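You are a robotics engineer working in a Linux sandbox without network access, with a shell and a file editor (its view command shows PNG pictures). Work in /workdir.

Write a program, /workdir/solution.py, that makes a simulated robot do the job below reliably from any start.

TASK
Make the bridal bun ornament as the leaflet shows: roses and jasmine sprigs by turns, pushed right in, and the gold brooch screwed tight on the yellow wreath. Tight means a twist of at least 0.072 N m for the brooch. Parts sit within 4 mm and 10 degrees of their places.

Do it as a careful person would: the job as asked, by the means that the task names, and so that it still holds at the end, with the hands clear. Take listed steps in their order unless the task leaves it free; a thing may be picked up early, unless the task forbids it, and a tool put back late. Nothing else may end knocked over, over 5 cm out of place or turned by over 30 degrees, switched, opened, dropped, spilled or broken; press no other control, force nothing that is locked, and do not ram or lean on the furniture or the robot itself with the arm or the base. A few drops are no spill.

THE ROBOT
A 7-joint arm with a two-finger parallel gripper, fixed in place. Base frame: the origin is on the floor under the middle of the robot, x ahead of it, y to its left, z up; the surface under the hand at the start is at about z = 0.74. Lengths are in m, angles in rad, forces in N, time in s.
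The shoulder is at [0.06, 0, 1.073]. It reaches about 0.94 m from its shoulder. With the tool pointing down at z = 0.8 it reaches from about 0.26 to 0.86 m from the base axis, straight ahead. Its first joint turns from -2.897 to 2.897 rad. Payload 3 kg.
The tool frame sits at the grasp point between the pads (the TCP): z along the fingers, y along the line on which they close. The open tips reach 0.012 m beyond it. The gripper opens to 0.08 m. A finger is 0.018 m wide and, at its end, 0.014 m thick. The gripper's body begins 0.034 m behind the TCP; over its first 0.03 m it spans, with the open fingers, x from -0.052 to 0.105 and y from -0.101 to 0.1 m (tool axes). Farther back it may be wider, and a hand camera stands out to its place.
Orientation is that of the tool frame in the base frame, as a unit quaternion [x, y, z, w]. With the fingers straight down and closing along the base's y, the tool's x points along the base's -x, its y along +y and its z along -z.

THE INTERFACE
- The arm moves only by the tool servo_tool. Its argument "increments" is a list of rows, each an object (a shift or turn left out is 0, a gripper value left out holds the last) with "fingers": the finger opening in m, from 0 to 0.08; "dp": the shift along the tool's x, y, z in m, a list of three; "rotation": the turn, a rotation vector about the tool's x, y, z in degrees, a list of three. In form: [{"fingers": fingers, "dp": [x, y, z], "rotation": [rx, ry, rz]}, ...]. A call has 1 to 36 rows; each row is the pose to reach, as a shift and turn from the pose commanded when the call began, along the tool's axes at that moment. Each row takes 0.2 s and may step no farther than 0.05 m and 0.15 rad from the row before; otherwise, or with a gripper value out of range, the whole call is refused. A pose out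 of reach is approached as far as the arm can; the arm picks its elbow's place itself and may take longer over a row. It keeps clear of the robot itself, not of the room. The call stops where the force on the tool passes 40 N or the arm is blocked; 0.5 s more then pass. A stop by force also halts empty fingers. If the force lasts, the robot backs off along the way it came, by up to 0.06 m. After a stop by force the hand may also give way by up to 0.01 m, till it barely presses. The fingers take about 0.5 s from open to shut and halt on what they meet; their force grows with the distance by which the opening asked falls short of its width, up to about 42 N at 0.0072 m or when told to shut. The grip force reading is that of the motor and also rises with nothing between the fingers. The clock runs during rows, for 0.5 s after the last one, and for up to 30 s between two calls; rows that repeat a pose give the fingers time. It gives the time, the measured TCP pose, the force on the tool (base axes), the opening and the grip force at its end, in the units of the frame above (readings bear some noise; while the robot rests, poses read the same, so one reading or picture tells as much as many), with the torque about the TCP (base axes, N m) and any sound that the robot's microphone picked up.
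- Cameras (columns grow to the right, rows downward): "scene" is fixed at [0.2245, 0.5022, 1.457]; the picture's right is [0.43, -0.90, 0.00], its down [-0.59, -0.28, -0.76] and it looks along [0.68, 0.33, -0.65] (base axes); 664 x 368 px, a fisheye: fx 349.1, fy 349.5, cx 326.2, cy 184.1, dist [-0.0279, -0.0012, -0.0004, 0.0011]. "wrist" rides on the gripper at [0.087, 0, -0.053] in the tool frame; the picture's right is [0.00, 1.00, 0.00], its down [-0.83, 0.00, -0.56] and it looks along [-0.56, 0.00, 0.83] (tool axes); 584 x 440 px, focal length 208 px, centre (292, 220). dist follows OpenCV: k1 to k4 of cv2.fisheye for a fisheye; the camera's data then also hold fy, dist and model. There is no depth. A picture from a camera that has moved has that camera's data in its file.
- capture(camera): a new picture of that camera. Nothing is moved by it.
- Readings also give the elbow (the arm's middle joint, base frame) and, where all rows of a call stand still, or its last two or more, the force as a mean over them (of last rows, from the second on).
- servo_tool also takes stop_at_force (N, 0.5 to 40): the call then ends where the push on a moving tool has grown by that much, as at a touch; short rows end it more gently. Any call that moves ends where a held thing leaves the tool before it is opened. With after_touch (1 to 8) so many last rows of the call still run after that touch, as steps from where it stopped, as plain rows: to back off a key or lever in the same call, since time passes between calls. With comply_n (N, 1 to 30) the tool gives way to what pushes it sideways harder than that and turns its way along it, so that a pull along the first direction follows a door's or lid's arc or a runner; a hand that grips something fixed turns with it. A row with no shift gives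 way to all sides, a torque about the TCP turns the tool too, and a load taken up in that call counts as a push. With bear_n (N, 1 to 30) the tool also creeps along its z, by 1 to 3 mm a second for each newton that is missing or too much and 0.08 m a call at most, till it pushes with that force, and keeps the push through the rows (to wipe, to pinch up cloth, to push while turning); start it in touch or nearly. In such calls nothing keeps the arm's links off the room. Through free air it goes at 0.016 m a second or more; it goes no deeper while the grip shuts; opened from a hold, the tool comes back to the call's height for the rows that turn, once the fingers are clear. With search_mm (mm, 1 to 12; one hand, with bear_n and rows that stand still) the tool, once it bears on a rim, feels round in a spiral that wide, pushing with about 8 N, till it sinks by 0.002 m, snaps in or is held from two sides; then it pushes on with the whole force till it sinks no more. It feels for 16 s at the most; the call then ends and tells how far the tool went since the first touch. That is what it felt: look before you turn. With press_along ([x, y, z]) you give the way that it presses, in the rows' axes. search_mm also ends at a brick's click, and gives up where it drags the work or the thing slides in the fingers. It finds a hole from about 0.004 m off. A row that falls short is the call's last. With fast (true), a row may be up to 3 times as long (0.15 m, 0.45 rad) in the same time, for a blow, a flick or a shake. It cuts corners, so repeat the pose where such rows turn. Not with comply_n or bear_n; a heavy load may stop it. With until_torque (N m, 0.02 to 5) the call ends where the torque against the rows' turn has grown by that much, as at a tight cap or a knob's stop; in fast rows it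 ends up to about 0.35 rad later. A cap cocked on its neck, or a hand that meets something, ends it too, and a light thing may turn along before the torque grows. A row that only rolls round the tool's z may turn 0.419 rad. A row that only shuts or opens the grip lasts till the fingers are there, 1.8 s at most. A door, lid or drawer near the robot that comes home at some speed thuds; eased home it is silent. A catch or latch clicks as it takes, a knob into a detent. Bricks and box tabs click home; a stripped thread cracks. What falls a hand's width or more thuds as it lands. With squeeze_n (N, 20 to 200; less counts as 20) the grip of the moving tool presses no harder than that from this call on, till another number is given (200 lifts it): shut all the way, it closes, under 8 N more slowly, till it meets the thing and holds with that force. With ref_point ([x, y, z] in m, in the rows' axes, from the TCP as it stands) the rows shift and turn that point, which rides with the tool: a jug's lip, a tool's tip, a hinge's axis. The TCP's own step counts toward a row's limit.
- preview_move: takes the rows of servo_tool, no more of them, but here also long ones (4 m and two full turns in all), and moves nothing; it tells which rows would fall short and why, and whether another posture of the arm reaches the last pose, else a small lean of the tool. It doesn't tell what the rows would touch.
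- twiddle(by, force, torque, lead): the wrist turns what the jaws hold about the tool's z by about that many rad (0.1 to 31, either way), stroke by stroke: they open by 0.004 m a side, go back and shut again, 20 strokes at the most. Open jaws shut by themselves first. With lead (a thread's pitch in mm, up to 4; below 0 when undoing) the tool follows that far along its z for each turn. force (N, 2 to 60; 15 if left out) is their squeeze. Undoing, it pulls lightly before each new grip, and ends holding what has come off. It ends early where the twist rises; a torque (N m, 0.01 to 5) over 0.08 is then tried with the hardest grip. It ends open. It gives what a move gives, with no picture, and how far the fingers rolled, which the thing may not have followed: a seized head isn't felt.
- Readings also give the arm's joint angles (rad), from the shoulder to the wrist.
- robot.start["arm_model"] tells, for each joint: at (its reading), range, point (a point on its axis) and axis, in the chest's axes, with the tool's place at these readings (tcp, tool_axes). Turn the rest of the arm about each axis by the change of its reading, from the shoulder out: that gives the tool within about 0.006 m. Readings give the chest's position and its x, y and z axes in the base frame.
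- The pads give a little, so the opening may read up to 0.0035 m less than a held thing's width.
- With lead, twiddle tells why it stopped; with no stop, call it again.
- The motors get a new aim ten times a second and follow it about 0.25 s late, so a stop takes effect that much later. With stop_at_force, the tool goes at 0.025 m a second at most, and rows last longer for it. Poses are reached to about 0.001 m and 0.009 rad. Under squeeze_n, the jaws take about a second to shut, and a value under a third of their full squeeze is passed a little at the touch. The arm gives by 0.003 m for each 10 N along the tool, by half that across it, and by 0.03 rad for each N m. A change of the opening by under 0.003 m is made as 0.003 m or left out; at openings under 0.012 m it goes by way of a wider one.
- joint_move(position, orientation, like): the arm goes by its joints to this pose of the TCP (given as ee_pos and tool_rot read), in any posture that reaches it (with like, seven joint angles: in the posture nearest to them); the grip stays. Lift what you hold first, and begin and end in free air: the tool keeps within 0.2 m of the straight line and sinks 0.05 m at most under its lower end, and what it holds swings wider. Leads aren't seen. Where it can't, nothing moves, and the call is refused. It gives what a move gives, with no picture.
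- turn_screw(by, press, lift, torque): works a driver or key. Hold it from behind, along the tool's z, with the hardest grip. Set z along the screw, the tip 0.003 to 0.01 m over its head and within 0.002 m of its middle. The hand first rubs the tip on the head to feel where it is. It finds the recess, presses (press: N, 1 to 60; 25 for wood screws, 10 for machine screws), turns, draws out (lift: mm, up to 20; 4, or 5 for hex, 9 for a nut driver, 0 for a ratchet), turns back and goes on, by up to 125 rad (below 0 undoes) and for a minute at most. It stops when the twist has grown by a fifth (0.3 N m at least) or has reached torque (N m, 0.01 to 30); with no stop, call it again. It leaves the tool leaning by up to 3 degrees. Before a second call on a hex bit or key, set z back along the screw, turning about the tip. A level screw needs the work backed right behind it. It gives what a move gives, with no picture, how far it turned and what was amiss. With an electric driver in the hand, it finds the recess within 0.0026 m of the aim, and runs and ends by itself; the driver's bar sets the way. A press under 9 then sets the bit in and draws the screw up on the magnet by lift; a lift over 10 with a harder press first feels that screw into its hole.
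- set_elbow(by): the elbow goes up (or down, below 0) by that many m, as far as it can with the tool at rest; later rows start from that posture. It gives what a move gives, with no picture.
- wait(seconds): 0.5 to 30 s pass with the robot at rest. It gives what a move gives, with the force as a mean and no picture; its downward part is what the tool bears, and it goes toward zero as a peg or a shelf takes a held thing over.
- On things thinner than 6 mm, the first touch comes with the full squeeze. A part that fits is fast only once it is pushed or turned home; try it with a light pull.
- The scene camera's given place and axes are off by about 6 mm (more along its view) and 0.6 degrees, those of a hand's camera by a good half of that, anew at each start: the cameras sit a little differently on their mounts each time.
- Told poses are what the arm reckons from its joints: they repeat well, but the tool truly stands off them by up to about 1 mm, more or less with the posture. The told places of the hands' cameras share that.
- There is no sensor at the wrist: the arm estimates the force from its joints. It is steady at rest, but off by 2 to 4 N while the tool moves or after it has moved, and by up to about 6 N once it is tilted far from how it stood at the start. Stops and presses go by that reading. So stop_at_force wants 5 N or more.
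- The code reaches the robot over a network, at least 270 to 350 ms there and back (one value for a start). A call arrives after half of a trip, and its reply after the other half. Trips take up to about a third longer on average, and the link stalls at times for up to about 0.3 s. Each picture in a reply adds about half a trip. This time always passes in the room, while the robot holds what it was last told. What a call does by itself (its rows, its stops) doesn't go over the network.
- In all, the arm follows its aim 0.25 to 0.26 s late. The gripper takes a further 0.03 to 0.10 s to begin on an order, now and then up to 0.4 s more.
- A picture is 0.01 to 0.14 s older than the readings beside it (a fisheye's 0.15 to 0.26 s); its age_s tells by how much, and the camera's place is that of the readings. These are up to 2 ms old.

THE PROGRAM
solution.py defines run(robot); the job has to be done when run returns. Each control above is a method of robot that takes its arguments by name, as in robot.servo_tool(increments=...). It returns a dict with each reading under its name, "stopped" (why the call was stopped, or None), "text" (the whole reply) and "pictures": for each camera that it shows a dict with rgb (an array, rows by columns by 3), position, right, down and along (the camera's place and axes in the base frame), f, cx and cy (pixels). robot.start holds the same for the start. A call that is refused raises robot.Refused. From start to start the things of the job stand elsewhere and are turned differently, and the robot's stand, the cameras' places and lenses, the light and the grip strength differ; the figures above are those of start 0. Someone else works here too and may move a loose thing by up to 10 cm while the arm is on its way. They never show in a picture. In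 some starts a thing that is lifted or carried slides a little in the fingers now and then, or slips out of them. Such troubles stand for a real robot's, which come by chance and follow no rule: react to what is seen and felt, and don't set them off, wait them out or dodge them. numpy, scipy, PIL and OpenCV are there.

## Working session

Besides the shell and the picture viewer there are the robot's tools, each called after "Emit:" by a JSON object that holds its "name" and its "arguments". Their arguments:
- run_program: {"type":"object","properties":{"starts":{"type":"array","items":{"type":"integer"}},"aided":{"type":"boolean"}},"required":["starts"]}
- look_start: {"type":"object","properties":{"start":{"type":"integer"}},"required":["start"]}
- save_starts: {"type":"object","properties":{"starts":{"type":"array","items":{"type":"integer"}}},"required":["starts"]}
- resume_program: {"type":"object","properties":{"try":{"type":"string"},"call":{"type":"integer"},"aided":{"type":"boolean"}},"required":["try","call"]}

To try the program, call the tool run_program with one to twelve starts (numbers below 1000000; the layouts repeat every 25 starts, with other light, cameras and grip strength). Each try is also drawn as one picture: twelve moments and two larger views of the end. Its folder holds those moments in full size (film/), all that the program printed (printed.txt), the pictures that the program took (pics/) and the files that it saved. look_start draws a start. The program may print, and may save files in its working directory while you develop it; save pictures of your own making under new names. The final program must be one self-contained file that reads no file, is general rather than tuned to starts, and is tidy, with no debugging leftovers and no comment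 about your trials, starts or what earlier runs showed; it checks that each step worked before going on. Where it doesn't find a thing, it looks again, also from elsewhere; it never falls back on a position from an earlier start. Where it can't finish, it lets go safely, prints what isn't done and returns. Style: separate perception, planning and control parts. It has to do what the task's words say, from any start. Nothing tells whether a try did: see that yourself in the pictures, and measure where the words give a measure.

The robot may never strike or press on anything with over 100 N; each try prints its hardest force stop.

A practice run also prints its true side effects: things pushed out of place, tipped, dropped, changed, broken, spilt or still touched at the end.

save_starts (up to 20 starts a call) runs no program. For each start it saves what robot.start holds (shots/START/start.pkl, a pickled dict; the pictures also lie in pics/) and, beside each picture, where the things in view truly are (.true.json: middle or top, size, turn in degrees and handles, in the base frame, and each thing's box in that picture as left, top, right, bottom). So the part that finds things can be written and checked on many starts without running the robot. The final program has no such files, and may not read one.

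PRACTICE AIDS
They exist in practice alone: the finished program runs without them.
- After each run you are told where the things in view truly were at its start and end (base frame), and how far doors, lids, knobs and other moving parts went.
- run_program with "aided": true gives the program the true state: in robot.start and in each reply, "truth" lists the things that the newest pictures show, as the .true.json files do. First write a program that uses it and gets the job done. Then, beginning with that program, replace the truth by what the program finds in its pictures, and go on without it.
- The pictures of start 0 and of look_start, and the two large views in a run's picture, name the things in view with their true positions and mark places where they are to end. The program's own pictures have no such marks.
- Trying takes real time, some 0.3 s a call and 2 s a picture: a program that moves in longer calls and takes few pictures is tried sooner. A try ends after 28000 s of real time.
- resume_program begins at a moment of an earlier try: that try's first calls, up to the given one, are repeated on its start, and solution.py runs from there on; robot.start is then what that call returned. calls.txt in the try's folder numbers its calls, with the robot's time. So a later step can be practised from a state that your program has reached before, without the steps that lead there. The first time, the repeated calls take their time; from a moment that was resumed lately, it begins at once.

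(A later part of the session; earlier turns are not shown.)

```bash
cd /workdir; cat src/10_view.py
```

```text
# =============================================================================
# Perception
# =============================================================================

class Camera:
    """What is learnt of the wrist camera in a run and shared by all its views: how far it
    truly sits off its told place, and how it renders the table and the board."""

    def __init__(self):
        self.correction = np.eye(4)
        self.wood = np.array([190.0, 140.0, 80.0])
        self.blue = np.array([15.0, 105.0, 200.0])

    def learn_colours(self, view, board):
        grid = np.stack(np.meshgrid(np.linspace(-1, 1, 40), np.linspace(-1, 1, 20), [0.0]), -1)
        grid = grid.reshape(-1, 3)
        rim = grid[np.abs(grid).max(1) == 1] * [*(BOARD_HALF + 0.04), 0] - BOARD_THICK * UP
        self.wood = np.median(view.sample(carry(board, rim)), 0)
        self.blue = np.median(view.sample(carry(board, grid * [*BOARD_HALF, 0])), 0)

    def unclipped(self, rgb):
        """The picture with the red restored where brightly lit wood has run out of it."""
        red, green, blue = np.moveaxis(rgb, -1, 0)
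        wooden = (red > 242) & (np.abs(blue / (green + 1) - self.wood[2] / self.wood[1]) < 0.16)
        red = np.where(wooden, np.maximum(red, green * self.wood[0] / self.wood[1]), red)
        return np.stack([red, green, blue], -1)

    def tints(self, rgb):
        """How green, red, white, yellow and wooden each pixel is, from 0 to 1, and how like a
        stalk: green, or else a thin dark line, as a stem shows from afar."""
        level = np.median(rgb[is_blue(rgb), 2]) / self.blue[2] if is_blue(rgb).sum() > 5000 else 1.0
        rgb = self.unclipped(rgb) / np.clip(level, 0.6, 1.5)
        off_plane = np.cross(self.blue, self.wood)
        off_plane /= off_plane[1]
        unmix = np.linalg.pinv(np.array([self.wood, self.blue]))
        wood, blue = np.moveaxis(rgb @ unmix, -1, 0)
        rgb = rgb * 140.0 / self.wood[1]
        excess = rgb @ off_plane
        r, g, b = np.moveaxis(rgb, -1, 0)
        grey = np.minimum(wood, blue / 0.5)
        tints = {"green": excess / (0.2 * g + 16) * ramp(g / (r + 1), 0.85, 1.0),
                 "red": ramp((r - 1.9 * g + 25) / (r + g + 20), 0.1, 0.55) * ramp(
                     (r + 25) / (b + 5), 1.2, 1.8),
                 "white": ramp(grey, 0.12, 0.45) * ramp(blue / (wood + 0.02), 0.14, 0.3),
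                 "yellow": ramp(excess, 8, 25) * ramp(r / (g + 1), 0.95, 1.1),
                 "wood": ramp(wood, 0.1, 0.2) * ramp(-np.abs(blue) / (np.abs(wood) + 0.02), -0.2, -0.12)
                 * ramp(-np.abs(excess), -18, -12)}
        round_it = cv2.morphologyEx(np.float32(r + b), cv2.MORPH_CLOSE, np.ones((5, 5)))
        thin = ramp(1 - (r + b + 20) / (round_it + 20), 0.15, 0.5) * (1 - tints["white"])
        tints["stalk"] = np.maximum(tints["green"], 0.6 * thin)
        return {name: np.clip(tint, 0, 1).astype(np.float32) for name, tint in tints.items()}


def ramp(value, low, high):
    return np.clip((value - low) / (high - low), 0.0, 1.0)


class View:
    """A picture of the wrist camera with the means to measure in it."""

    def __init__(self, picture, camera, tool, opening):
        self.rgb = np.asarray(picture["rgb"], np.float32)
        axes = np.column_stack([picture["right"], picture["down"], picture["along"]])
        self.told = frame(Rotation.from_matrix(axes).as_matrix(), picture["position"])
        self.focal = float(picture["f"])
        self.middle = np.array([picture["cx"], picture["cy"]]) - 0.5
        self.camera, self.tool, self.opening = camera, tool, opening
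        self.backdrop = None

    @property
    def pose(self):
        return self.told @ self.camera.correction

    @cached_property
    def tints(self):
        return self.camera.tints(self.rgb)

    @property
    def eye(self):
        return self.pose[:3, 3]

    def project(self, points):
        inner = local(self.pose, points)
        return self.middle + self.focal * inner[..., :2] / np.maximum(inner[..., 2:], 1e-3)

    def rays(self, pixels):
        flat = (np.asarray(pixels, float) - self.middle) / self.focal
        return unit(np.concatenate([flat, np.ones_like(flat[..., :1])], -1)) @ self.pose[:3, :3].T

    def on_level(self, pixels, height):
        """Where the pixels' rays meet a level plane."""
        rays, eye = self.rays(pixels), self.eye
        return eye + rays * (height - eye[2]) / np.minimum(rays[..., 2:], -1e-3)

    def at_pixels(self, pixels, image=None):
        image = self.rgb if image is None else image
        where = [pixels[..., 1], pixels[..., 0]]
        if image.ndim == 2:
            return ndimage.map_coordinates(image, where, order=1, mode="nearest")
        return np.stack([self.at_pixels(pixels, image[..., k]) for k in range(image.shape[2])], -1)

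    def sample(self, points, image=None):
        return self.at_pixels(self.project(points), image)

    def shows(self, points):
        """Which points fall in the picture and are not behind the hand."""
        pixels = self.project(points)
        inside = np.all((pixels > 3) & (pixels < np.array(self.rgb.shape[1::-1]) - 4), axis=-1)
        eye = local(self.tool, self.eye)
        return inside & ~hand_hides(eye, local(self.tool, points), self.opening)


def hand_hides(eye, points, opening):
    """Which points (tool frame) the fingers or the gripper's body hide from the camera."""
    low, high = hand_boxes(opening)
    way = (points - eye)[..., None, :]
    way = np.where(np.abs(way) < 1e-9, 1e-9, way)
    first = (low[:SIGHT_BOXES] - 0.001 - eye) / way
    second = (high[:SIGHT_BOXES] + 0.001 - eye) / way
    enter, leave = np.minimum(first, second).max(-1), np.maximum(first, second).min(-1)
    return np.any((enter < leave) & (enter < 1.0) & (leave > 0.0), axis=-1)


def is_blue(rgb):
    red, green, blue = np.moveaxis(rgb, -1, 0)
    return (blue > 1.9 * red + 8) & (blue > 1.15 * green) & (green > red)


def find_board(view):
    """The board's frame and whether all of it shows; (None, False) if none of it does."""
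    mask = cv2.morphologyEx(is_blue(view.rgb).astype(np.uint8), cv2.MORPH_OPEN, np.ones((3, 3)))
    count, labels, stats, _ = cv2.connectedComponentsWithStats(mask)
    top = TABLE_Z + BOARD_THICK
    for label in sorted(range(1, count), key=lambda k: -stats[k, cv2.CC_STAT_AREA])[:3]:
        points = view.on_level(np.argwhere(labels == label)[:, ::-1], top)
        corners = cv2.boxPoints(cv2.minAreaRect(np.float32(points[:, :2] * 1000))) / 1000
        long_side, short_side = sorted(np.diff(corners[:3], axis=0), key=lambda s: -norm(s))
        size, middle = norm(np.array([long_side, short_side])), corners.mean(0)
        if len(points) < 400 or norm(middle) > 1.2 or np.any(size > 2 * BOARD_HALF + 0.2):
            continue
        yaw = np.arctan2(long_side[1], long_side[0])
        if heading(yaw + np.pi / 2)[:2] @ middle < 0:
            yaw += np.pi
        whole = np.all(np.abs(size - 2 * BOARD_HALF) < 0.03)
        return frame(turn(yaw * UP), [*middle, top]), bool(whole)
    return None, False


def find_circle(view, centre, normal, radius, reach, contrast):
    """The middle of a round edge near `centre`, in the circle's plane, or None.
    `contrast` weighs the colours so that the inside is brighter than the outside."""
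    first, second = across(normal)
    angles = np.linspace(0, 2 * np.pi, 32, endpoint=False)
    spokes = np.column_stack([np.cos(angles), np.sin(angles)])
    plane = np.array([first, second])
    if not view.shows(centre + radius * spokes @ plane).all():
        return None
    if angle_between(view.eye - centre, normal) > np.radians(58):
        return None
    step = 0.00025
    half = int((radius + reach + 0.003) / step)
    grid = np.stack(np.meshgrid(*[np.arange(-half, half + 1) * step] * 2, indexing="ij"), -1)
    patch = ndimage.gaussian_filter(view.sample(centre + grid @ plane) @ np.array(contrast), 1.2)
    slope = np.stack(np.gradient(patch), -1)
    soft = slope / np.sqrt(norm(slope)[..., None] + 0.5)
    span = int(reach / step)
    votes = np.zeros((2 * span + 1, 2 * span + 1))
    for spoke in spokes:
        i, j = np.round(half - span + spoke * radius / step).astype(int)
        votes -= soft[i:i + 2 * span + 1, j:j + 2 * span + 1] @ spoke
    middle = (np.array(np.unravel_index(votes.argmax(), votes.shape)) - span) * step
    radii = radius + np.linspace(-0.0015, 0.0015, 31)
    design = np.column_stack([spokes, np.ones(len(spokes))])
    for _ in range(2):
        where = (middle + radii[None, :, None] * spokes[:, None]) / step + half
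        fall = -sum(spokes[:, k:k + 1] * ndimage.map_coordinates(
            slope[..., k], [where[..., 0], where[..., 1]], order=1) for k in (0, 1))
        peak = np.maximum(fall - 0.6 * fall.max(1, keepdims=True), 0) + 1e-9
        edges = peak @ radii / peak.sum(1)
        good = fall.max(1) > 0.6
        for limit in (0.0008, 0.0005, 0.0005):
            if good.sum() < 20:
                return None
            fit = np.linalg.lstsq(design[good], edges[good], rcond=None)[0]
            good = (fall.max(1) > 0.6) & (np.abs(design @ fit - edges) < limit)
        middle = middle + fit[:2]
    if abs(fit[2] - radius) > 0.0008:
        return None
    return centre + middle @ plane


def eyelets():
    """The eyelets' mouths and outward axes in the bun's frame."""
    outward = heading(np.arange(10) * np.pi / 5)
    return (outward * EYELET_RING + UP * EYELET_HEIGHT,
            outward * np.sin(EYELET_LEAN) + UP * np.cos(EYELET_LEAN))


def bun_marks(view, bun, reach, free=range(10)):
    """Sightings (view, point in the bun's frame, pixel) of the free eyelets."""
    marks = []
    mouths, axes = eyelets()
    for k in free:
        seen = find_circle(view, carry(bun, mouths[k]), bun[:3, :3] @ axes[k], EYELET_RIM,
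                           reach, (0.7, 0.3, 0.0))
        if seen is not None:
            marks.append((view, mouths[k], view.project(seen)))
    return marks


def holder_marks(view, board, reach):
    """Sightings (view, point in the board's frame, pixel) of the holders' bores."""
    marks = []
    for top in HOLDERS:
        if norm(carry(board, top) - view.eye) < 0.33:
            seen = find_circle(view, carry(board, top), UP, HOLDER_BORE, reach, (-0.6, -0.4, 0.0))
            if seen is not None:
                marks.append((view, top, view.project(seen)))
    return marks


def nudged(pose, change):
    """A level frame shifted along its own axes and turned about the vertical."""
    return pose @ frame(turn(change[3] * UP), change[:3])


def mark_errors(marks, pose):
    return np.ravel([view.project(carry(pose, point)) - pixel for view, point, pixel in marks])


def calibrate(camera, views, board):
    """Finds the camera's mounting error, and with it the frames of the board and the bun,
    from the holders and eyelets as seen from several sides. None if they don't agree."""
    change = np.zeros(14)
    bun = shifted(board, board[:3, :3] @ BUN_ON_BOARD)
    slack = np.array([0.01] * 3 + [0.015] * 3 + [0.05, 0.05, 0.002, 0.05] * 2)

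    def apply(x):
        camera.correction = frame(turn(x[3:6]), x[:3])
        return nudged(board, x[6:10]), nudged(bun, x[10:])

    def errors(x):
        new_board, new_bun = apply(x)
        return np.concatenate([mark_errors(bores, new_board), mark_errors(mouths, new_bun),
                               x / slack])

    for reach, scale in ((0.012, 1.5), (0.003, 0.5)):
        new_board, new_bun = apply(change)
        bores = [mark for view in views for mark in holder_marks(view, new_board, reach)]
        mouths = [mark for view in views if norm(view.eye - bun[:3, 3]) < 0.32
                  for mark in bun_marks(view, new_bun, reach)]
        if len(bores) < 12 or len(mouths) < 20:
            return None
        change = least_squares(errors, change, loss="cauchy", f_scale=scale, x_scale=0.001).x
    return apply(change) if np.median(np.abs(errors(change))) < 0.5 else None
```

```bash
cd /workdir; cat src/12_scene.py
```

```text
@dataclass(eq=False)
class Part:
    """A loose part: the middle of what is gripped, and its axis towards its show side."""
    kind: str
    centre: np.ndarray
    axis: np.ndarray

    def at(self, place):
        return self.centre + np.multiply.outer(place, self.axis)

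    def moved(self, pose):
        return Part(self.kind, carry(pose, self.centre), pose[:3, :3] @ self.axis)

    @cached_property
    def balls(self):
        """Balls (x, y, z, radius) that fill the part."""
        plane = np.array([*across(self.axis), self.axis])
        return np.array([[*(self.at(place) + spread * spoke), radius]
                         for place, spread, radius, count in BULK[self.kind]
                         for spoke in heading(np.arange(count) * 2 * np.pi / count) @ plane])


@dataclass
class Bench:
    """What stays put: the frames of the board and the bun, the table's left, right and front
    edges in the board's frame, the frame at the middle of the leaflet's foot, and the spots
    where other things lie."""
    board: np.ndarray
    bun: np.ndarray
    edges: tuple = (-0.45, 0.45, -0.2)
    leaflet: np.ndarray = None
    clutter: np.ndarray = field(default_factory=lambda: np.zeros((0, 3)))

    @cached_property
    def fixtures(self):
        """Balls that fill the bun, the holders and the stands of the wreath and the brooch."""
        stands = [[*spot, 0.009] for spot in carry(self.board, STANDS)]
        return np.vstack([bun_balls(self.bun), holder_balls(self.board), stands])

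    def floor_at(self, points):
        """The height of the board or the table under the points."""
        on_board = np.all(np.abs(local(self.board, points)[..., :2]) < BOARD_HALF, axis=-1)
        return self.board[2, 3] - BOARD_THICK * ~on_board

    def is_open(self, points, inset=-0.01):
        """Which points lie over the table, off the leaflet and off other things."""
        x, y, _ = np.moveaxis(local(self.board, points), -1, 0)
        free = (x > self.edges[0] + inset) & (x < self.edges[1] - inset) & (y > self.edges[2] + inset)
        along, behind, _ = np.moveaxis(local(self.leaflet, points), -1, 0)
        free &= (np.abs(along) > LEAFLET_WIDTH / 2) | (behind < 0.002)
        if len(self.clutter):
            free &= KDTree(self.clutter[:, :2]).query(points[..., :2])[0] > 0.026
        return free


CELL, SWING_ARM = 0.0025, 0.03


def table_grid(board, height):
    """A level grid of points over the board and the table round it, indexed by x and y."""
    x, y = np.arange(-0.65, 0.65, CELL), np.arange(-0.3, 0.34, CELL)
    return carry(board, np.stack(np.meshgrid(x, y, [height], indexing="ij"), -1)[:, :, 0])


def seen_from_above(view, grid):
    coarse = view.shows(grid[::2, ::2]) & (angle_between(view.eye - grid[::2, ::2], UP) < 1.0)
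    return np.kron(coarse, np.ones((2, 2)))[:grid.shape[0], :grid.shape[1]]


def disc(radius, cell=CELL):
    span = np.arange(-int(radius / cell), int(radius / cell) + 1) * cell
    return (np.hypot(*np.meshgrid(span, span)) <= radius).astype(np.uint8)


def largest_patch(mask):
    labels, count = ndimage.label(mask)
    return labels == 1 + np.argmax(np.bincount(labels.ravel())[1:]) if count else mask


def large_patches(mask, area):
    labels, _ = ndimage.label(mask)
    return (labels > 0) & (np.bincount(labels.ravel())[labels] * CELL ** 2 > area)


def find_leaflet(flat, paper):
    """The leaflet's frame from the near edge of the paper; `flat` is the grid of the mask
    `paper` in the board's frame, and so is the result. None if no such edge shows."""
    paper = cv2.morphologyEx(np.uint8(paper & (flat[..., 1] > BOARD_HALF[1] + 0.008)),
                             cv2.MORPH_CLOSE, disc(0.005))
    paper = large_patches(paper, 0.002)
    columns = np.flatnonzero(paper.any(1))
    edge = flat[columns, paper[columns].argmax(1)]
    if len(edge) * CELL < LEAFLET_WIDTH / 2:
        return None
    best = None
    for yaw in np.radians(np.arange(-30, 30.1, 0.5)):
        depth = edge @ heading(yaw + np.pi / 2)
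        close = np.abs(depth[:, None] - depth) < 0.003
        on_line = close[close.sum(1).argmax()]
        if best is None or on_line.sum() > best.sum():
            best = on_line
    foot = edge[best]
    if len(foot) * CELL < LEAFLET_WIDTH / 2:
        return None
    slope, offset = np.polyfit(foot[:, 0], foot[:, 1], 1)
    half = LEAFLET_WIDTH / 2 / np.hypot(1, slope)
    covered = np.sum(np.abs(foot[:, 0] - flat[:, :1, 0]) < half + CELL, axis=1)
    x = flat[covered == covered.max(), 0, 0].mean()
    return frame(turn(np.arctan(slope) * UP), [x, offset + slope * x - CELL, -BOARD_THICK])


def assumed_leaflet(board):
    """Where to fear the leaflet while it hasn't been seen: right behind the board."""
    return board @ frame(np.eye(3), [0.0, BOARD_HALF[1] + 0.02, -BOARD_THICK])


def behind_leaflet(eye, points, leaflet, margin):
    eye, points = local(leaflet, eye), local(leaflet, points)
    facing = np.array([0.0, np.cos(LEAFLET_LEAN), -np.sin(LEAFLET_LEAN)])
    depth, eye_depth = points @ facing + margin, eye @ facing + margin
    share = -eye_depth / np.maximum(depth - eye_depth, 1e-6)
    along = eye[0] + share * (points[..., 0] - eye[0])
    return (depth > 0) & (np.abs(along) < LEAFLET_WIDTH / 2 + 2 * margin)


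def survey_bench(views, board, bun):
    """Maps the table's edges, the leaflet and whatever else lies on the table."""
    grid = table_grid(board, -BOARD_THICK)
    flat = local(board, grid)
    seen = np.array([seen_from_above(view, grid) for view in views])

    def shown(tint):
        shades = [view.sample(grid, view.tints[tint]) for view in views]
        return (seen * shades).sum(0) / np.maximum(seen.sum(0), 1)

    wood, paper = shown("wood"), shown("white")
    on_board = np.all(np.abs(flat[..., :2]) < BOARD_HALF + 0.02, axis=-1)
    table = largest_patch(cv2.morphologyEx(np.uint8((wood > 0.4) | on_board), cv2.MORPH_OPEN,
                                           disc(0.008)) > 0)
    xs = flat[table.sum(1) * CELL > 0.1, 0, 0]
    ys = flat[0, table.sum(0) * CELL > 0.4, 1]
    leaflet = find_leaflet(flat, (paper > 0.6) & (np.abs(flat[..., 0]) < BOARD_HALF[0] + 0.05))
    bench = Bench(board, bun, (xs[0], xs[-1], ys[0]),
                  assumed_leaflet(board) if leaflet is None else board @ leaflet)
    seen = seen * [~behind_leaflet(view.eye, grid, bench.leaflet, 0.006) for view in views]
    foreign = (shown("wood") < 0.3) & seen.any(0) & ~on_board & bench.is_open(grid)
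    large = large_patches(cv2.morphologyEx(np.uint8(foreign), cv2.MORPH_OPEN, disc(0.008)), 0.005)
    bench.clutter = grid[::8, ::8][large[::8, ::8]]
    return bench


def bun_balls(bun):
    """Balls (x, y, z, radius) that fill the bun, its base and its post."""
    def ring(count, spread, height, radius):
        centres = heading(np.arange(count) * 2 * np.pi / count) * spread + height * UP
        return np.column_stack([carry(bun, centres), np.full(count, radius)])
    return np.vstack([ring(20, 0.028, 0.028, 0.034), ring(1, 0.0, 0.014, 0.05),
                      ring(28, 0.06, 0.004, 0.009)]
                     + [ring(1, 0.0, POST_HEIGHT - drop, 0.003) for drop in (0.002, 0.007, 0.012)])


def holder_balls(board):
    """Balls that fill the holders."""
    sides = heading(np.arange(6) * np.pi / 3) * 0.006 - 0.003 * UP
    one = np.vstack([np.column_stack([sides, np.full(6, 0.004)]),
                     [[0, 0, -0.01, 0.0095], [0, 0, -0.02, 0.0095]]])
    return np.vstack([one + [*top, 0.0] for top in carry(board, HOLDERS)])


def behind_balls(eye, points, balls):
    """Which points one of the balls hides from the eye."""
    ways = points - eye
    lengths = norm(ways)[..., None]
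    offsets = balls[:, :3] - eye
    along = np.minimum((ways / lengths) @ offsets.T, lengths)
    reach = 2 * along * ((ways / lengths) @ offsets.T) - along ** 2
    return np.any((np.sum(offsets ** 2, 1) - reach < balls[:, 3] ** 2) & (along > 0), axis=-1)


def in_sight(view, points, bench, others):
    """Which points neither the hand, the bun, the holders nor the other parts hide."""
    balls = np.vstack([bench.fixtures, *(part.balls for part in others)])
    middle = points.reshape(-1, 3).mean(0)
    spread = norm(points - middle).max()
    near = norm(np.cross(balls[:, :3] - view.eye, unit(middle - view.eye))) < spread + balls[:, 3]
    return view.shows(points) & ~behind_balls(view.eye, points, balls[near])


def plain_backdrop(view, bench):
    """The mask of pixels that look at bare table or board, where a part would stand out."""
    if view.backdrop is None:
        rows, columns = view.rgb.shape[:2]
        pixels = np.stack(np.meshgrid(np.arange(0, columns, 2), np.arange(0, rows, 2)), -1) + 0.5
        ground = view.on_level(pixels, bench.board[2, 3] - BOARD_THICK)
        plain = (bench.is_open(ground, 0.003) & view.shows(ground)
                 & ~behind_leaflet(view.eye, ground, bench.leaflet, 0.002))
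        view.backdrop = cv2.resize(np.float32(plain), (columns, rows))
    return view.backdrop


def ring_mean(image, inner, outer, cell=CELL):
    kernel = np.float32(disc(outer, cell))
    if inner > 0:
        hole = disc(inner, cell)
        kernel -= np.pad(hole, (len(kernel) - len(hole)) // 2)
    return cv2.filter2D(np.float32(image), -1, kernel / kernel.sum())


class Layers:
    """The views' tints laid over each other on a few levels above the table."""

    def __init__(self, views, bench):
        self.bench, self.levels = bench, []
        for height in (-0.002, 0.012, 0.026, 0.042):
            grid = table_grid(bench.board, height)
            sums = {tint: np.zeros((2, *grid.shape[:2]), np.float32)
                    for tint in ("red", "white", "yellow", "green")}
            for view in views:
                pixels = np.float32(view.project(grid))
                weight = seen_from_above(view, grid) * unit(view.eye - grid)[..., 2] ** 4
                plain = weight * cv2.remap(plain_backdrop(view, bench), pixels, None, cv2.INTER_LINEAR)
                for tint, total in sums.items():
                    trust = weight if tint == "green" else plain
                    total += [trust * cv2.remap(view.tints[tint], pixels, None, cv2.INTER_LINEAR), trust]
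            self.levels.append((grid, sums))

    def peaks(self, pattern, least):
        """The spots where the views agree on a round pattern, best first, as (score, point).
        The pattern is a list of (weight, tint, inner radius, outer radius)."""
        found, kept = [], []
        for grid, sums in self.levels:
            score = sum(gain * ring_mean(sums[tint][0], inner, outer)
                        / np.maximum(ring_mean(sums[tint][1], inner, outer), 0.2)
                        for gain, tint, inner, outer in pattern)
            tops = np.argwhere((score == ndimage.maximum_filter(score, 7)) & (score > least))
            found += [(score[i, j], grid[i, j]) for i, j in tops]
        for score, point in sorted(found, key=lambda peak: -peak[0]):
            if self.bench.is_open(point) and all(norm((point - other)[:2]) > 0.016 for _, other in kept):
                kept.append((score, point))
        return kept


class Window:
    """A view's tints on a square round a point, to try many poses of a pin against."""
    CELL, HALF = 0.001, 60

    def __init__(self, view, bench, kind, point, others):
        self.eye, self.span = view.eye, norm(point - view.eye)
        self.axes = np.array([*across(unit(point - view.eye)), unit(point - view.eye)])
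        steps = np.arange(-self.HALF, self.HALF + 1) * self.CELL
        grid = point + np.stack(np.meshgrid(steps, steps, indexing="ij"), -1) @ self.axes[:2]
        clear = cv2.resize(np.float32(in_sight(view, grid[::3, ::3], bench, others)), grid.shape[:2])
        bloom, green, stalk = (view.sample(grid, view.tints[tint])
                               for tint in (OUTLINES[kind][-1][0], "green", "stalk"))
        plain = clear * view.sample(grid, plain_backdrop(view, bench))
        beyond = 0.7 * ring_mean(plain * bloom, 0.015, 0.019, self.CELL)
        self.head = ring_mean(clear * (bloom - 0.4), 0.0, 0.011, self.CELL) - beyond
        self.head_cover = ring_mean(clear * green, 0.0, 0.011, self.CELL)
        self.calyx = ring_mean(clear * (green - 0.3), 0.0, 0.005, self.CELL)
        stalk = clear * np.minimum(1.5 * stalk, 1.0)
        self.stem = (ndimage.gaussian_filter(stalk - 0.15 * clear, 1.0)
                     - ring_mean(stalk, 0.003, 0.005, self.CELL))

    def read(self, image, inner):
        cells = np.rint(inner[..., :2] / inner[..., 2:] * self.span / self.CELL).astype(int)
        cells = np.clip(cells + self.HALF, 0, 2 * self.HALF)
        return image[cells[..., 0], cells[..., 1]]

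    def support(self, centres, axes):
        """How well the tints bear out each pin."""
        places = np.array([-0.014, -0.023, -0.026, -0.029, -0.032, -0.035, -0.038, -0.04])
        centres, axes = (centres - self.eye) @ self.axes.T, axes @ self.axes.T
        stalks = axes[:, None] * places[:, None]
        shown = (stalks[..., 2] < 0) | (norm(stalks[..., :2]) > 0.0115)
        stem = np.mean(shown[:, 1:] * self.read(self.stem, centres[:, None] + stalks[:, 1:]), axis=1)
        calyx = shown[:, 0] * self.read(self.calyx, centres + stalks[:, 0])
        head = self.read(self.head, centres) + ramp(axes[:, 2], 0.3, 1) * self.read(self.head_cover, centres)
        return head + 0.6 * calyx + norm(axes[:, :2]) * stem


def guess_pin(views, bench, kind, point, place, others):
    """The pin that best bears out the views and has the given place on its axis near `point`."""
    windows = [Window(view, bench, kind, point, others) for view in views]
    chance = np.random.default_rng(0)
    points, axes = point[None], UP[None]
    for scatter, swing, kept in ((0.004, 100.0, 150), (0.003, 0.2, 60), (0.002, 0.1, 25), (0.001, 0.05, 1)):
        parents = chance.integers(len(points), size=3000)
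        points = points[parents] + chance.normal(0, scatter, (3000, 3))
        axes = unit(axes[parents] + chance.normal(0, swing, (3000, 3)))
        centres, tips = points - place * axes, points + (PIN_TIP - place) * axes
        sunk = (np.maximum(bench.floor_at(centres) + 0.007 - centres[:, 2], 0)
                + np.maximum(bench.floor_at(tips) - tips[:, 2], 0))
        support = np.average([window.support(centres, axes) for window in windows], axis=0,
                             weights=[1 / window.span for window in windows])
        best = np.argsort(np.minimum(20 * sunk, 0.08) - support)[:kept]
        points, axes = points[best], axes[best]
    return Part(kind, points[0] - place * axes[0], axes[0])


def outline_of(view, part):
    """Points on the part's outline as the view shows it: for each tint the points in
    space and the outward normals in the picture."""
    first, second = across(part.axis)
    angles = np.linspace(0, 2 * np.pi, 36, endpoint=False)
    spokes = np.outer(np.cos(angles), first) + np.outer(np.sin(angles), second)
    pieces = []
    for tint, profile in OUTLINES[part.kind]:
        cloud = np.vstack([part.at(place) + radius * spokes for place, radius in profile])
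        hull = cloud[cv2.convexHull(np.float32(view.project(cloud)), returnPoints=False).ravel()]
        corners = view.project(hull)
        sides = np.roll(corners, -1, 0) - corners
        normals = unit(sides[:, ::-1] * [1, -1])
        length = np.concatenate([[0.0], np.cumsum(norm(sides))])
        steps = np.arange(0.0, length[-1], 1.2)
        k = np.searchsorted(length, steps, side="right") - 1
        share = ((steps - length[k]) / norm(sides)[k])[:, None]
        pieces.append((tint, hull[k] + share * (np.roll(hull, -1, 0) - hull)[k], normals[k],
                       corners, normals))
    bloom_first = (view.eye - part.at(-0.009)) @ part.axis > 0
    outlines = []
    for index, (tint, points, normals, _, _) in enumerate(pieces):
        beyond = view.project(points) + normals
        keep = np.ones(len(points), bool)
        for other, (other_tint, _, _, corners, faces) in enumerate(pieces):
            if other != index and (other_tint == tint or (other > index) == bloom_first):
                keep &= np.max(beyond @ faces.T - np.sum(corners * faces, 1), axis=1) > 0.5
        outlines.append((tint, points[keep], normals[keep]))
    return outlines


def edge_offsets(view, tint, pixels, normals, reach):
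    """How far along each normal the tint truly ends (pixels), and how surely."""
    step, lag = 0.5, 3
    offsets = np.arange(-reach - lag * step, reach + (lag + 0.5) * step, step)
    where = pixels[:, None] + offsets[:, None] * normals[:, None]
    shade = view.at_pixels(where, view.tints[tint])
    change = norm(ndimage.gaussian_filter1d(view.at_pixels(where), 1.2, axis=1, order=1))
    fall = np.maximum(shade[:, :-2 * lag] - shade[:, 2 * lag:], 0)
    nearness = np.exp(-0.5 * (offsets[lag:-lag] / reach) ** 2)
    best = np.argmax(fall * np.sqrt(change[:, lag:-lag]) * nearness, axis=1)
    rows = np.arange(len(pixels))
    window = best[:, None] + np.arange(2 * lag + 1)
    ridge = change[rows[:, None], window]
    ridge = np.maximum(ridge - 0.7 * ridge.max(1, keepdims=True), 0) + 1e-9
    return np.sum(ridge * offsets[window], 1) / ridge.sum(1), ramp(fall[rows, best], 0.1, 0.4)


def outline_gaps(view, part, bench, others, reach):
    """How the edges in a view bear on a pin's pose, for each piece of its outline that shows:
    (is it the stalk, how each point moves with the pose, its gap, its weight, its agreement)."""
    scale = view.focal / norm(view.eye - part.centre)
    for tint, points, normals in outline_of(view, part):
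        clear = in_sight(view, points, bench, others) if len(points) else np.zeros(0, bool)
        if tint == "white":
            clear &= view.sample(points, plain_backdrop(view, bench)) > 0.9
        if clear.any():
            points, normals = points[clear], normals[clear]
            pixels, span = view.project(points), max(reach * scale, 2.0)
            gaps, sure = edge_offsets(view, tint, pixels, normals, span)
            moves = [*np.eye(3), *(np.cross(swing, points - part.centre) / SWING_ARM
                                   for swing in across(part.axis))]
            slopes = np.column_stack([np.sum((view.project(points + 1e-4 * move) - pixels) * normals, 1)
                                      for move in moves]) / 1e-4
            noise = 0.4 + (0.0002 if tint == "stalk" else 0.0006) * scale
            weights = np.sqrt(sure / (1 + (gaps / max(noise, 0.4 * span)) ** 2)) / noise
            yield tint == "stalk", slopes, gaps, weights, sure * (np.abs(gaps) < 0.6 + 2 * noise)


def fit_pin(views, part, bench, others=(), leash=(1.0, 1.0), reaches=(5, 5, 4, 3, 2, 1.5, 1.5)):
    """Fits a pin's outline to the edges in the views, within `reaches` (mm) of it. `leash` says
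    how readily it shifts and swings from where it is. Gives the pin, the shares of the head's
    and the stalk's outline that were found, and the number of views that bear it out."""
    first, shares, witnesses = part, [0.0, 0.0], 0
    for reach in reaches:
        pieces = [list(outline_gaps(view, part, bench, others, reach / 1000)) for view in views]
        if not any(pieces):
            break
        is_stalk, slopes, gaps, weights, hits = zip(*sum(pieces, []))
        swings = np.array(across(part.axis))
        strayed = np.append(part.centre - first.centre,
                            swings @ np.cross(first.axis, part.axis) * SWING_ARM)
        weights, pull = np.concatenate(weights), 1 / np.repeat(leash, (3, 2))
        design = np.vstack([np.vstack(slopes) * weights[:, None], np.diag(pull), np.eye(5) / 0.003])
        wanted = np.concatenate([np.concatenate(gaps) * weights, -pull * strayed, np.zeros(5)])
        change = np.linalg.lstsq(design, wanted, rcond=None)[0]
        part = Part(part.kind, part.centre + change[:3], turn(change[3:] @ swings / SWING_ARM) @ part.axis)
        is_stalk, hits = np.repeat(is_stalk, list(map(len, hits))), np.concatenate(hits)
        shares = [hits[mask].sum() / max(mask.sum(), 1) for mask in (~is_stalk, is_stalk)]
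        witnesses = sum(sum(piece[4].sum() for piece in seen) * norm(view.eye - part.centre) / view.focal > 0.015
                        for view, seen in zip(views, pieces))
    return part, *shares, witnesses


def confirm_pin(views, bench, guess, others):
    """The pin that the views show near the guess; None if they show none."""
    pin, head, stalk, witnesses = fit_pin(views, guess, bench, others)
    if pin.axis[2] > 0.94 and head > 0.8:
        pin, stalk = fit_pin(views, replace(pin, axis=UP), bench, others, (1.0, 1e-6), (2, 1.5))[0], 1.0
    apart = all(norm(pin.centre - other.centre) > 0.018 for other in others)
    return pin if apart and witnesses > 1 and head > 0.65 and stalk > 0.6 else None


def locate_pin(views, bench, kind, point, place, others):
    """The pin that has the given place on its axis near `point`; None if the views show none."""
    views = nearest_views(views, point)
    if len(views) < 2:
        return None
    return confirm_pin(views, bench, guess_pin(views, bench, kind, point, place, others), others)


def find_pins(views, layers, others):
    """The further loose pins that the views show, found by their heads or else by their calyxes."""
    leads, pins = [], []
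    for kind, pieces in OUTLINES.items():
        tint = pieces[-1][0]
        pattern = [(1.0, tint, 0.0, 0.009), (-0.8, tint, 0.018, 0.023), (0.5, "green", 0.0, 0.007)]
        leads += [(score, kind, point, 0.0) for score, point in layers.peaks(pattern, 0.45)[:14]]
    leads.sort(key=lambda lead: -lead[0])
    calyxes = layers.peaks([(1.0, "green", 0.0, 0.004), (-1.0, "green", 0.012, 0.018)], 0.3)[:16]
    leads += [(score, kind, point, -0.014) for score, point in calyxes for kind in OUTLINES]
    for _, kind, point, place in leads:
        known = others + pins
        explained = any(np.any(norm(part.balls[:, :3] - point) < part.balls[:, 3] + 0.006) for part in known)
        if not explained and norm((point - layers.bench.bun[:3, 3])[:2]) > 0.07:
            pin = locate_pin(views, layers.bench, kind, point, place, known)
            pins += [] if pin is None else [pin]
    return pins


def triangulate(eyes, points):
    """The point nearest to the rays from the eyes through the points, and each ray's miss."""
    ways = unit(np.array(points) - eyes)
    squash = np.eye(3) - ways[:, :, None] * ways[:, None]
    weights = (0.1 / norm(np.array(points) - eyes)[:, None, None]) ** 2
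    middle = np.mean(points, 0)
    pulls = (weights * squash @ (np.array(points) - middle)[..., None]).sum(0)[:, 0]
    point = middle + np.linalg.solve((weights * squash).sum(0) + 1e-4 * np.eye(3), pulls)
    return point, norm(np.cross(ways, point - eyes))


def fit_disc(views, part):
    """The wreath or the brooch placed by the round edges on its top; None unless two views agree."""
    for reach in (0.007, 0.002):
        sights = [(view, find_circle(view, part.centre, part.axis, radius, reach, contrast))
                  for view in views for radius, contrast in TOP_EDGES[part.kind]]
        sights = [(view, seen) for view, seen in sights if seen is not None]
        if len({view for view, _ in sights}) < 2:
            return None
        centre, misses = triangulate([view.eye for view, _ in sights], [seen for _, seen in sights])
        part = replace(part, centre=centre)
    return part if np.median(misses) < 0.001 else None


def nearest_views(views, point):
    return sorted((view for view in views if view.shows(point)),
                  key=lambda view: norm(view.eye - point))[:6]


def find_disc(views, layers, kind):
    """The wreath or the brooch where the views show it, else None."""
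    for (_, centre), rise in product(layers.peaks(FACES[kind], 1.0)[:3], (0.0, 0.007, -0.006)):
        part = fit_disc(nearest_views(views, centre), Part(kind, centre + rise * UP, UP))
        if part is not None:
            return part
    return None


def find_parts(views, bench, known=()):
    """The parts that the views show besides the known ones."""
    layers = Layers(views, bench)
    discs = [find_disc(views, layers, kind) for kind in FACES if all(part.kind != kind for part in known)]
    discs = [part for part in discs if part is not None]
    return discs + find_pins(views, layers, [*known, *discs])


def find_again(views, bench, part, others):
    """A known part as the views show it now; None if it is no longer about there."""
    if part.kind in FACES:
        return fit_disc(views, part)
    return (locate_pin(views, bench, part.kind, part.centre, 0.0, others)
            or confirm_pin(views, bench, part, others))
```

```bash
cd /workdir; cat src/20_arm.py src/22_route.py
```

```text
# =============================================================================
# Planning
# =============================================================================

FAR, ROUTE_ROOM, CRUISE_Z = 0.04, 0.014, 1.1
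STATE_SCALE = np.array([1.0, 1.0, 1.0, 0.15, 0.15, 0.15, 0.0])
CLEAR_SIGHT = np.radians(20.0)
HOVER, LET_GO_OPENING, REGRIP_COST, GOOD_COST = 0.045, 0.032, 3.0, 4.5
ROLLS, FINE_ROLLS = np.radians(np.arange(0, 360, 10)), np.radians(np.arange(0, 360, 5))
SLANTS = np.radians([*range(-170, 181, 10), 35, 45, 55])

# Grips of a pin: the place gripped, its width, then its depths between the fingers and the
# fingers' openings, each with a cost. The styles are (skew, by the stem).
HEAD_GRIP = (0.0, 0.027, ((0.004, 0.0), (0.0065, 0.25), (0.009, 1.5)), ((0.037, 0.0), (0.032, 0.5)))
STEM_GRIP = (-0.032, 0.004, ((0.006, 1.0), (0.0095, 2.0)), ((0.018, 0.0), (0.012, 0.3)))
MAKESHIFT_STYLES = ((0.0, False), (0.0, True), *((skew, False) for skew in np.radians([-30, -15, 15, 30])))

# How a pin may be laid down: its stem's dip, its head's height over the board and a cost.
LAYING_DIPS = tuple(zip(np.radians([15, 0, -10, -20, -48, -90]), (0.0155, 0.015, 0.0155, 0.0155, 0.015, 0.012),
                        (0.0, 0.1, 0.3, 1.5, 4.0, 6.0)))

# Where the camera stops to survey the bench, in the board's frame: (target, eye, yaw in degrees).
FRONT_STOPS = [((x, -0.03, 0), (0.9 * x, -0.14, 0.25), 90) for x in (0.28, -0.28)]
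BUN_STOPS = [((0, 0, 0.03), eye, yaw) for eye, yaw in (
    ((-0.02, -0.01, 0.22), 20), ((0, -0.14, 0.2), 90), ((0.07, -0.02, 0.22), 175),
    ((0.02, 0.03, 0.24), 265))]
BACK_STOPS = [((x, 0.01, 0), (x, 0.04, 0.27), 255) for x in (-0.24, 0.26)]
SURVEY_STOPS = [FRONT_STOPS[0], ((0, -0.03, 0), (0, -0.14, 0.25), 90), FRONT_STOPS[1],
                BACK_STOPS[0], BUN_STOPS[3], BACK_STOPS[1]]


class Arm:
    """The arm's kinematics, for many postures at once."""

    def __init__(self, start):
        model = start["arm_model"]
        chest = frame(np.transpose(start["chest axes"]), start["chest position"])
        self.reading = np.array(model["at"])
        self.low, self.high = np.transpose(model["range"])
        self.points = carry(chest, model["point"])
        self.axes = unit(np.array(model["axis"]) @ chest[:3, :3].T)
        tool_axes = Rotation.from_matrix(np.transpose(model["tool_axes"])).as_matrix()
        self.tool = chest @ frame(tool_axes, model["tcp"])
        self.shoulder = self.points[0]

    def chain(self, joints):
        """The tool's poses, and a point on each joint's axis with that axis."""
        pose = np.tile(np.eye(4), (len(joints), 1, 1))
        points, axes = [], []
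        for point, axis, angles in zip(self.points, self.axes, (joints - self.reading).T):
            points.append(pose[:, :3, :3] @ point + pose[:, :3, 3])
            axes.append(pose[:, :3, :3] @ axis)
            rotation = turn(np.outer(angles, axis))
            pose = pose @ frame(rotation, point - rotation @ point)
        return pose @ self.tool, np.stack(points, 1), np.stack(axes, 1)

    def solve(self, poses, joints, steps, mobility=np.ones(7)):
        """Postures near the given ones that reach the poses, and by how far they miss."""
        for step in range(steps + 1):
            tool, points, axes = self.chain(joints)
            error = np.hstack([poses[:, :3, 3] - tool[:, :3, 3],
                               0.2 * rotvec_of(poses[:, :3, :3] @ tool[:, :3, :3].swapaxes(1, 2))])
            if step < steps:
                effect = np.concatenate([np.cross(axes, tool[:, None, :3, 3] - points), 0.2 * axes], 2)
                moving = effect * mobility[:, None]
                gram = effect.swapaxes(1, 2) @ moving + 2e-5 * np.eye(6)
                change = (moving @ np.linalg.solve(gram, error[..., None]))[..., 0]
                joints = joints + change / np.maximum(1.0, np.abs(change).max(1, keepdims=True) / 0.4)
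        return joints, norm(error)

    def bearing(self, points):
        offset = points - self.shoulder
        return np.arctan2(offset[..., 1], offset[..., 0])

    def roll(self, poses):
        """The tool's yaw against the arm's bearing, within the last joint's range."""
        middle = -(self.low[6] + self.high[6]) / 2
        yaw, _ = yaw_and_lean(poses[..., :3, :3])
        return middle + wrap(yaw - self.bearing(poses[..., :3, 3]) - middle)

    def postures(self, poses):
        """For each pose the elbow-up posture and its strain; infinite if out of easy reach."""
        seed = np.tile([0.0, 0.7, 0.0, 1.6, 0.0, 0.8, 0.0], (len(poses), 1))
        seed[:, 0] = self.bearing(poses[:, :3, 3] - 0.2 * poses[:, :3, 2])
        seed[:, 6] = -self.roll(poses)
        joints, miss = self.solve(poses, seed, 14, np.array([1, 1, 0.15, 1, 0.6, 1, 0.6]))
        room = np.minimum(joints - self.low, self.high - joints).min(1)
        strain = (2.0 * ramp(-joints[:, 3], -1.0, -0.6) + ramp(-room, -0.45, -0.15)
                  + ramp(-np.abs(joints[:, 5]), -0.35, -0.1) * (0.3 + np.abs(joints[:, 4]))
                  + 0.3 * np.abs(joints[:, 4]) + np.abs(joints[:, 2]))
        easy = ((miss < 0.001) & (room > 0.15) & (joints[:, 3] > 0.65)
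                & (np.abs(joints[:, 4]) < 1.9) & (np.abs(joints[:, 2]) < 0.7))
        return joints, np.where(easy, strain, np.inf)

    def balls(self, joints):
        """The centres of balls that cover the wrist, the forearm and the elbow, and their radii."""
        tool, points, axes = self.chain(joints)
        tip, fingers = tool[:, :3, 3], tool[:, :3, 2]
        elbow, wrist, forearm, hinge = points[:, 3], points[:, 5], axes[:, 4], axes[:, 5]
        centres = [tip - 0.17 * fingers, tip - 0.21 * fingers, tip - 0.25 * fingers, wrist,
                   wrist + 0.075 * hinge, wrist - 0.075 * hinge,
                   wrist - 0.1 * forearm, wrist - 0.2 * forearm, wrist - 0.3 * forearm, elbow]
        radii = [0.047, 0.047, 0.047, 0.055, 0.056, 0.056, 0.08, 0.08, 0.07, 0.09]
        return np.stack(centres, 1), np.array(radii)




def box_gap(points, low, high):
    """The distance from points to a box, below zero inside it."""
    beyond = [np.maximum(low[k] - points[..., k], points[..., k] - high[k]) for k in range(3)]
    outside = np.sqrt(sum(np.maximum(length, 0) ** 2 for length in beyond))
    return outside + np.minimum(np.maximum(np.maximum(beyond[0], beyond[1]), beyond[2]), 0)


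@lru_cache(maxsize=None)
def padded_hand(opening):
    """The hand's boxes, all but the fingers with some room to spare, and points on their edges."""
    low, high = hand_boxes(opening)
    spare = np.where(np.arange(len(low)) < FINGER_BOXES, 0.0, 0.002)[:, None]
    low, high, points = low - spare, high + spare, []
    for first, last, extra in zip(low, high, spare):
        counts = np.ceil((last - first) / (0.02 if extra else 0.008)).astype(int) + 1
        grid = np.stack(np.meshgrid(*map(np.linspace, first, last, counts)), -1).reshape(-1, 3)
        points.append(grid[(np.isclose(grid, first) | np.isclose(grid, last)).sum(1) > 1])
    return np.float32(low), np.float32(high), np.float32(np.vstack(points))


@dataclass
class Obstacles:
    """What the robot keeps clear of: slabs (frame, low corner, high corner) and balls."""
    slabs: list
    balls: np.ndarray = field(default_factory=lambda: np.zeros((0, 4)))

    def gap(self, points):
        """The distance from each point to the nearest obstacle."""
        gaps = np.min([box_gap(local(pose, points), low, high) for pose, low, high in self.slabs], 0)
        apart = cdist(points.reshape(-1, 3), self.balls[:, :3]) - self.balls[:, 3]
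        return np.minimum(gaps, apart.min(1, initial=1.0).reshape(gaps.shape))

    def hand_gap(self, poses, opening, held=None):
        """The distance from the hand, and the part in it, to the nearest obstacle at each pose."""
        low, high, points = padded_hand(round(opening, 3))
        gaps = np.full(len(poses), FAR)
        for pose, first, last in self.slabs:
            inner = np.float32(np.linalg.inv(pose) @ poses)
            near = np.flatnonzero(box_gap(inner[:, :3, 3], first, last) < 0.2 + FAR)
            placed = points @ inner[near, :3, :3].swapaxes(1, 2) + inner[near, None, :3, 3]
            gaps[near] = np.minimum(gaps[near], box_gap(placed, first, last).min(1))
        centres = np.float32((self.balls[:, :3] - poses[:, None, :3, 3]) @ poses[:, :3, :3])
        which, ball = np.nonzero(box_gap(centres, low.min(0), high.max(0)) - self.balls[:, 3]
                                 < np.where(gaps > 0, gaps, -1.0)[:, None])
        centres = centres[which, ball]
        apart = np.min([box_gap(centres, first, last) for first, last in zip(low, high)], 0)
        np.minimum.at(gaps, which, apart - self.balls[ball, 3])
        if held is not None:
            balls = held.balls
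            placed = balls[:, :3] @ poses[:, :3, :3].swapaxes(1, 2) + poses[:, None, :3, 3]
            gaps = np.minimum(gaps, (self.gap(placed) - balls[:, 3]).min(1))
        return gaps

    def arm_gap(self, arm, joints):
        centres, radii = arm.balls(joints)
        return (self.gap(centres) - radii).min(1)


def unknown_room():
    """Before the bench is mapped, everything up to the leaflet's height counts as taken."""
    return Obstacles([(np.eye(4), (-9, -9, -9), (9, 9, TABLE_Z + LEAFLET_LENGTH))])


def obstacles_at(bench, parts=()):
    left, right, _ = bench.edges
    face = bench.leaflet @ frame(turn([-LEAFLET_LEAN, 0, 0]), [0, 0, 0])
    half = LEAFLET_WIDTH / 2 + 0.025
    slabs = [(bench.board, (-9, -9, -9), (9, 9, -BOARD_THICK)),
             (bench.board, (*-BOARD_HALF, -9), (*BOARD_HALF, 0)),
             (face, (-half, -0.003, -9), (half, 0.2, LEAFLET_LENGTH + 0.01)),
             (bench.board, (right - 0.02, -9, -9), (9, 9, 9)),
             (bench.board, (-9, -0.25, -9), (left, 9, 9)),
             (bench.board, (-9, 0.45, -9), (9, 9, 9))]
    balls = [bench.fixtures, *(part.balls for part in parts)]
    balls += [[[*(spot + height * UP), 0.02]] for spot in bench.clutter for height in (0.02, 0.05)]
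    return Obstacles(slabs, np.vstack(balls))


def pose_states(arm, poses):
    """Poses as (x, y, z, yaw, lean x, lean y, 0); the yaw runs as the last joint can turn."""
    _, lean = yaw_and_lean(poses[:, :3, :3])
    return np.column_stack([poses[:, :3, 3], arm.bearing(poses[:, :3, 3]) + arm.roll(poses), lean])


def state_poses(states):
    return frame(tool_rotation(states[:, 3], states[:, 4:]), states[:, :3])


def strides(poses):
    """The shifts and the turns between successive poses."""
    turns = rotvec_of(poses[1:, :3, :3] @ poses[:-1, :3, :3].swapaxes(1, 2))
    return norm(np.diff(poses[:, :3, 3], axis=0)), norm(turns)


def resample(states, steps):
    """States along a path whose legs take the given numbers of steps."""
    clock = np.concatenate([[0.0], np.cumsum(steps + 1e-6)])
    ticks = np.linspace(0, clock[-1], int(np.ceil(clock[-1])) + 1)
    return np.column_stack([np.interp(ticks, clock, column) for column in states.T])


def detours(start, goal, home):
    """Paths between two states, the shortest first: straight, or rising, drawing in towards
    `home` and setting the tool upright on the way."""
    paths = [np.array([start, goal])]
    for rise, draw, lean in product((0, 0.03, 0.06, 0.1, 0.16, 0.24), (0, 0.07, 0.15), (1, 0.3)):
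        ends = np.array([start, goal])
        ends[:, 2] = np.maximum(ends[:, 2], min(ends[:, 2].max() + rise, CRUISE_Z))
        ends[:, :2] += draw * unit(home[:2] - ends[:, :2])
        ends[:, 4:] *= lean
        paths.append(np.array([start, *ends, goal]))
    return sorted(paths, key=lambda path: norm(np.diff(path, axis=0) * STATE_SCALE).sum())


def track(arm, joints, poses, obstacles):
    """The posture in which the arm ends when it follows the poses; None if it can't, or
    if it would touch something."""
    trail = [np.asarray(joints, float)]
    for pose in poses:
        reached, miss = arm.solve(pose[None], trail[-1][None], 2)
        room = np.minimum(reached - arm.low, arm.high - reached)
        was = np.minimum(trail[0] - arm.low, arm.high - trail[0])
        if miss[0] > 0.002 or np.any(room < np.minimum(0.06, was - 0.01)):
            return None
        trail.append(reached[0])
    gaps = obstacles.arm_gap(arm, np.array(trail))
    return trail[-1] if gaps.min() > min(0.006, gaps[0] - 0.002) else None


def plan_route(arm, joints, start, goal, obstacles, opening, held=None):
    """The rows of a free way from pose to pose, slower where it is narrow, and the posture
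    at its end; None if there is no such way."""
    for path in detours(*pose_states(arm, np.array([start, goal])), arm.shoulder):
        states = resample(path, norm(np.diff(path, axis=0) * STATE_SCALE) / 0.008)
        poses = state_poses(states)
        gaps = obstacles.hand_gap(poses, opening, held)
        eased = 0.001 * np.arange(-1, len(gaps) - 1)
        if np.any(gaps < np.minimum(ROUTE_ROOM, np.minimum(gaps[0] + eased, gaps[-1] + eased[::-1]))):
            continue
        shifts, turns = strides(poses)
        pace = np.clip(np.min([gaps[1:], gaps[:-1], 8 * eased[:0:-1]], 0) / FAR, 0.2, 1.0)
        rows = state_poses(resample(states, np.maximum(shifts / 0.042, turns / 0.135) / pace))[1:]
        posture = track(arm, joints, rows, obstacles)
        if posture is not None:
            return rows, posture
    return None


def pose_costs(arm, obstacles, poses, opening, room, back=None, held=None):
    """What speaks against each pose: tight room for the hand, there or on the straight way
    `back`, or a strained arm. Infinite if the room is under `room[0]`; room beyond `room[1]`
    gains nothing."""
    gaps = obstacles.hand_gap(poses, opening, held)
    for share in () if back is None else (0.15, 0.3, 0.6, 1.0):
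        free = gaps > room[0]
        gaps[free] = np.minimum(gaps[free], obstacles.hand_gap(shifted(poses[free], share * back), opening))
    costs = np.where(gaps > room[0], 2.0 * ramp(-gaps, -room[1], -room[0]) ** 2, np.inf)
    free = np.flatnonzero(np.isfinite(costs))
    if len(free):
        joints, strain = arm.postures(poses[free])
        costs[free] += np.where(obstacles.arm_gap(arm, joints) > 0.012, strain, np.inf)
    return costs


def ranked(costs):
    """The indices of the finite costs, the lowest first."""
    return np.argsort(costs)[:np.isfinite(costs).sum()]


def vantages(arm, obstacles, target, eye, yaw, opening, held=None):
    """Poses that show the target from about the wished eye and yaw, the best first."""
    span = norm(eye - target)
    inward = unit((arm.shoulder - eye) * [1, 1, 0])
    eyes = [eye + span * (draw * inward + rise * UP)
            for draw in (0, 0.2, 0.45) for rise in (0, 0.25, 0.6)]
    options = list(product(eyes, np.radians(np.arange(-180, 180, 15)), np.radians([-30, -15, 0, 20])))
    eyes, swings, tips = map(np.array, zip(*options))
    rotations = tool_rotation(yaw + swings, -tips[:, None] * heading(yaw + swings))
    poses = frame(rotations, eyes - rotations @ CAMERA_ON_TOOL)
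    sight = ((target - eyes)[:, None] @ rotations)[:, 0]
    off_middle = np.hypot(np.arctan2(-sight[:, 0], sight[:, 2]) - CLEAR_SIGHT,
                          0.6 * np.arcsin(unit(sight)[:, 1]))
    costs = 4 * norm(eyes - eye) / span + 1.5 * np.abs(swings) + 5 * off_middle ** 2
    fit = np.flatnonzero(off_middle < np.radians(24))
    costs = costs[fit] + 0.5 * pose_costs(arm, obstacles, poses[fit], opening, (0.015, 0.03), held=held)
    return poses[fit][ranked(costs)]
```

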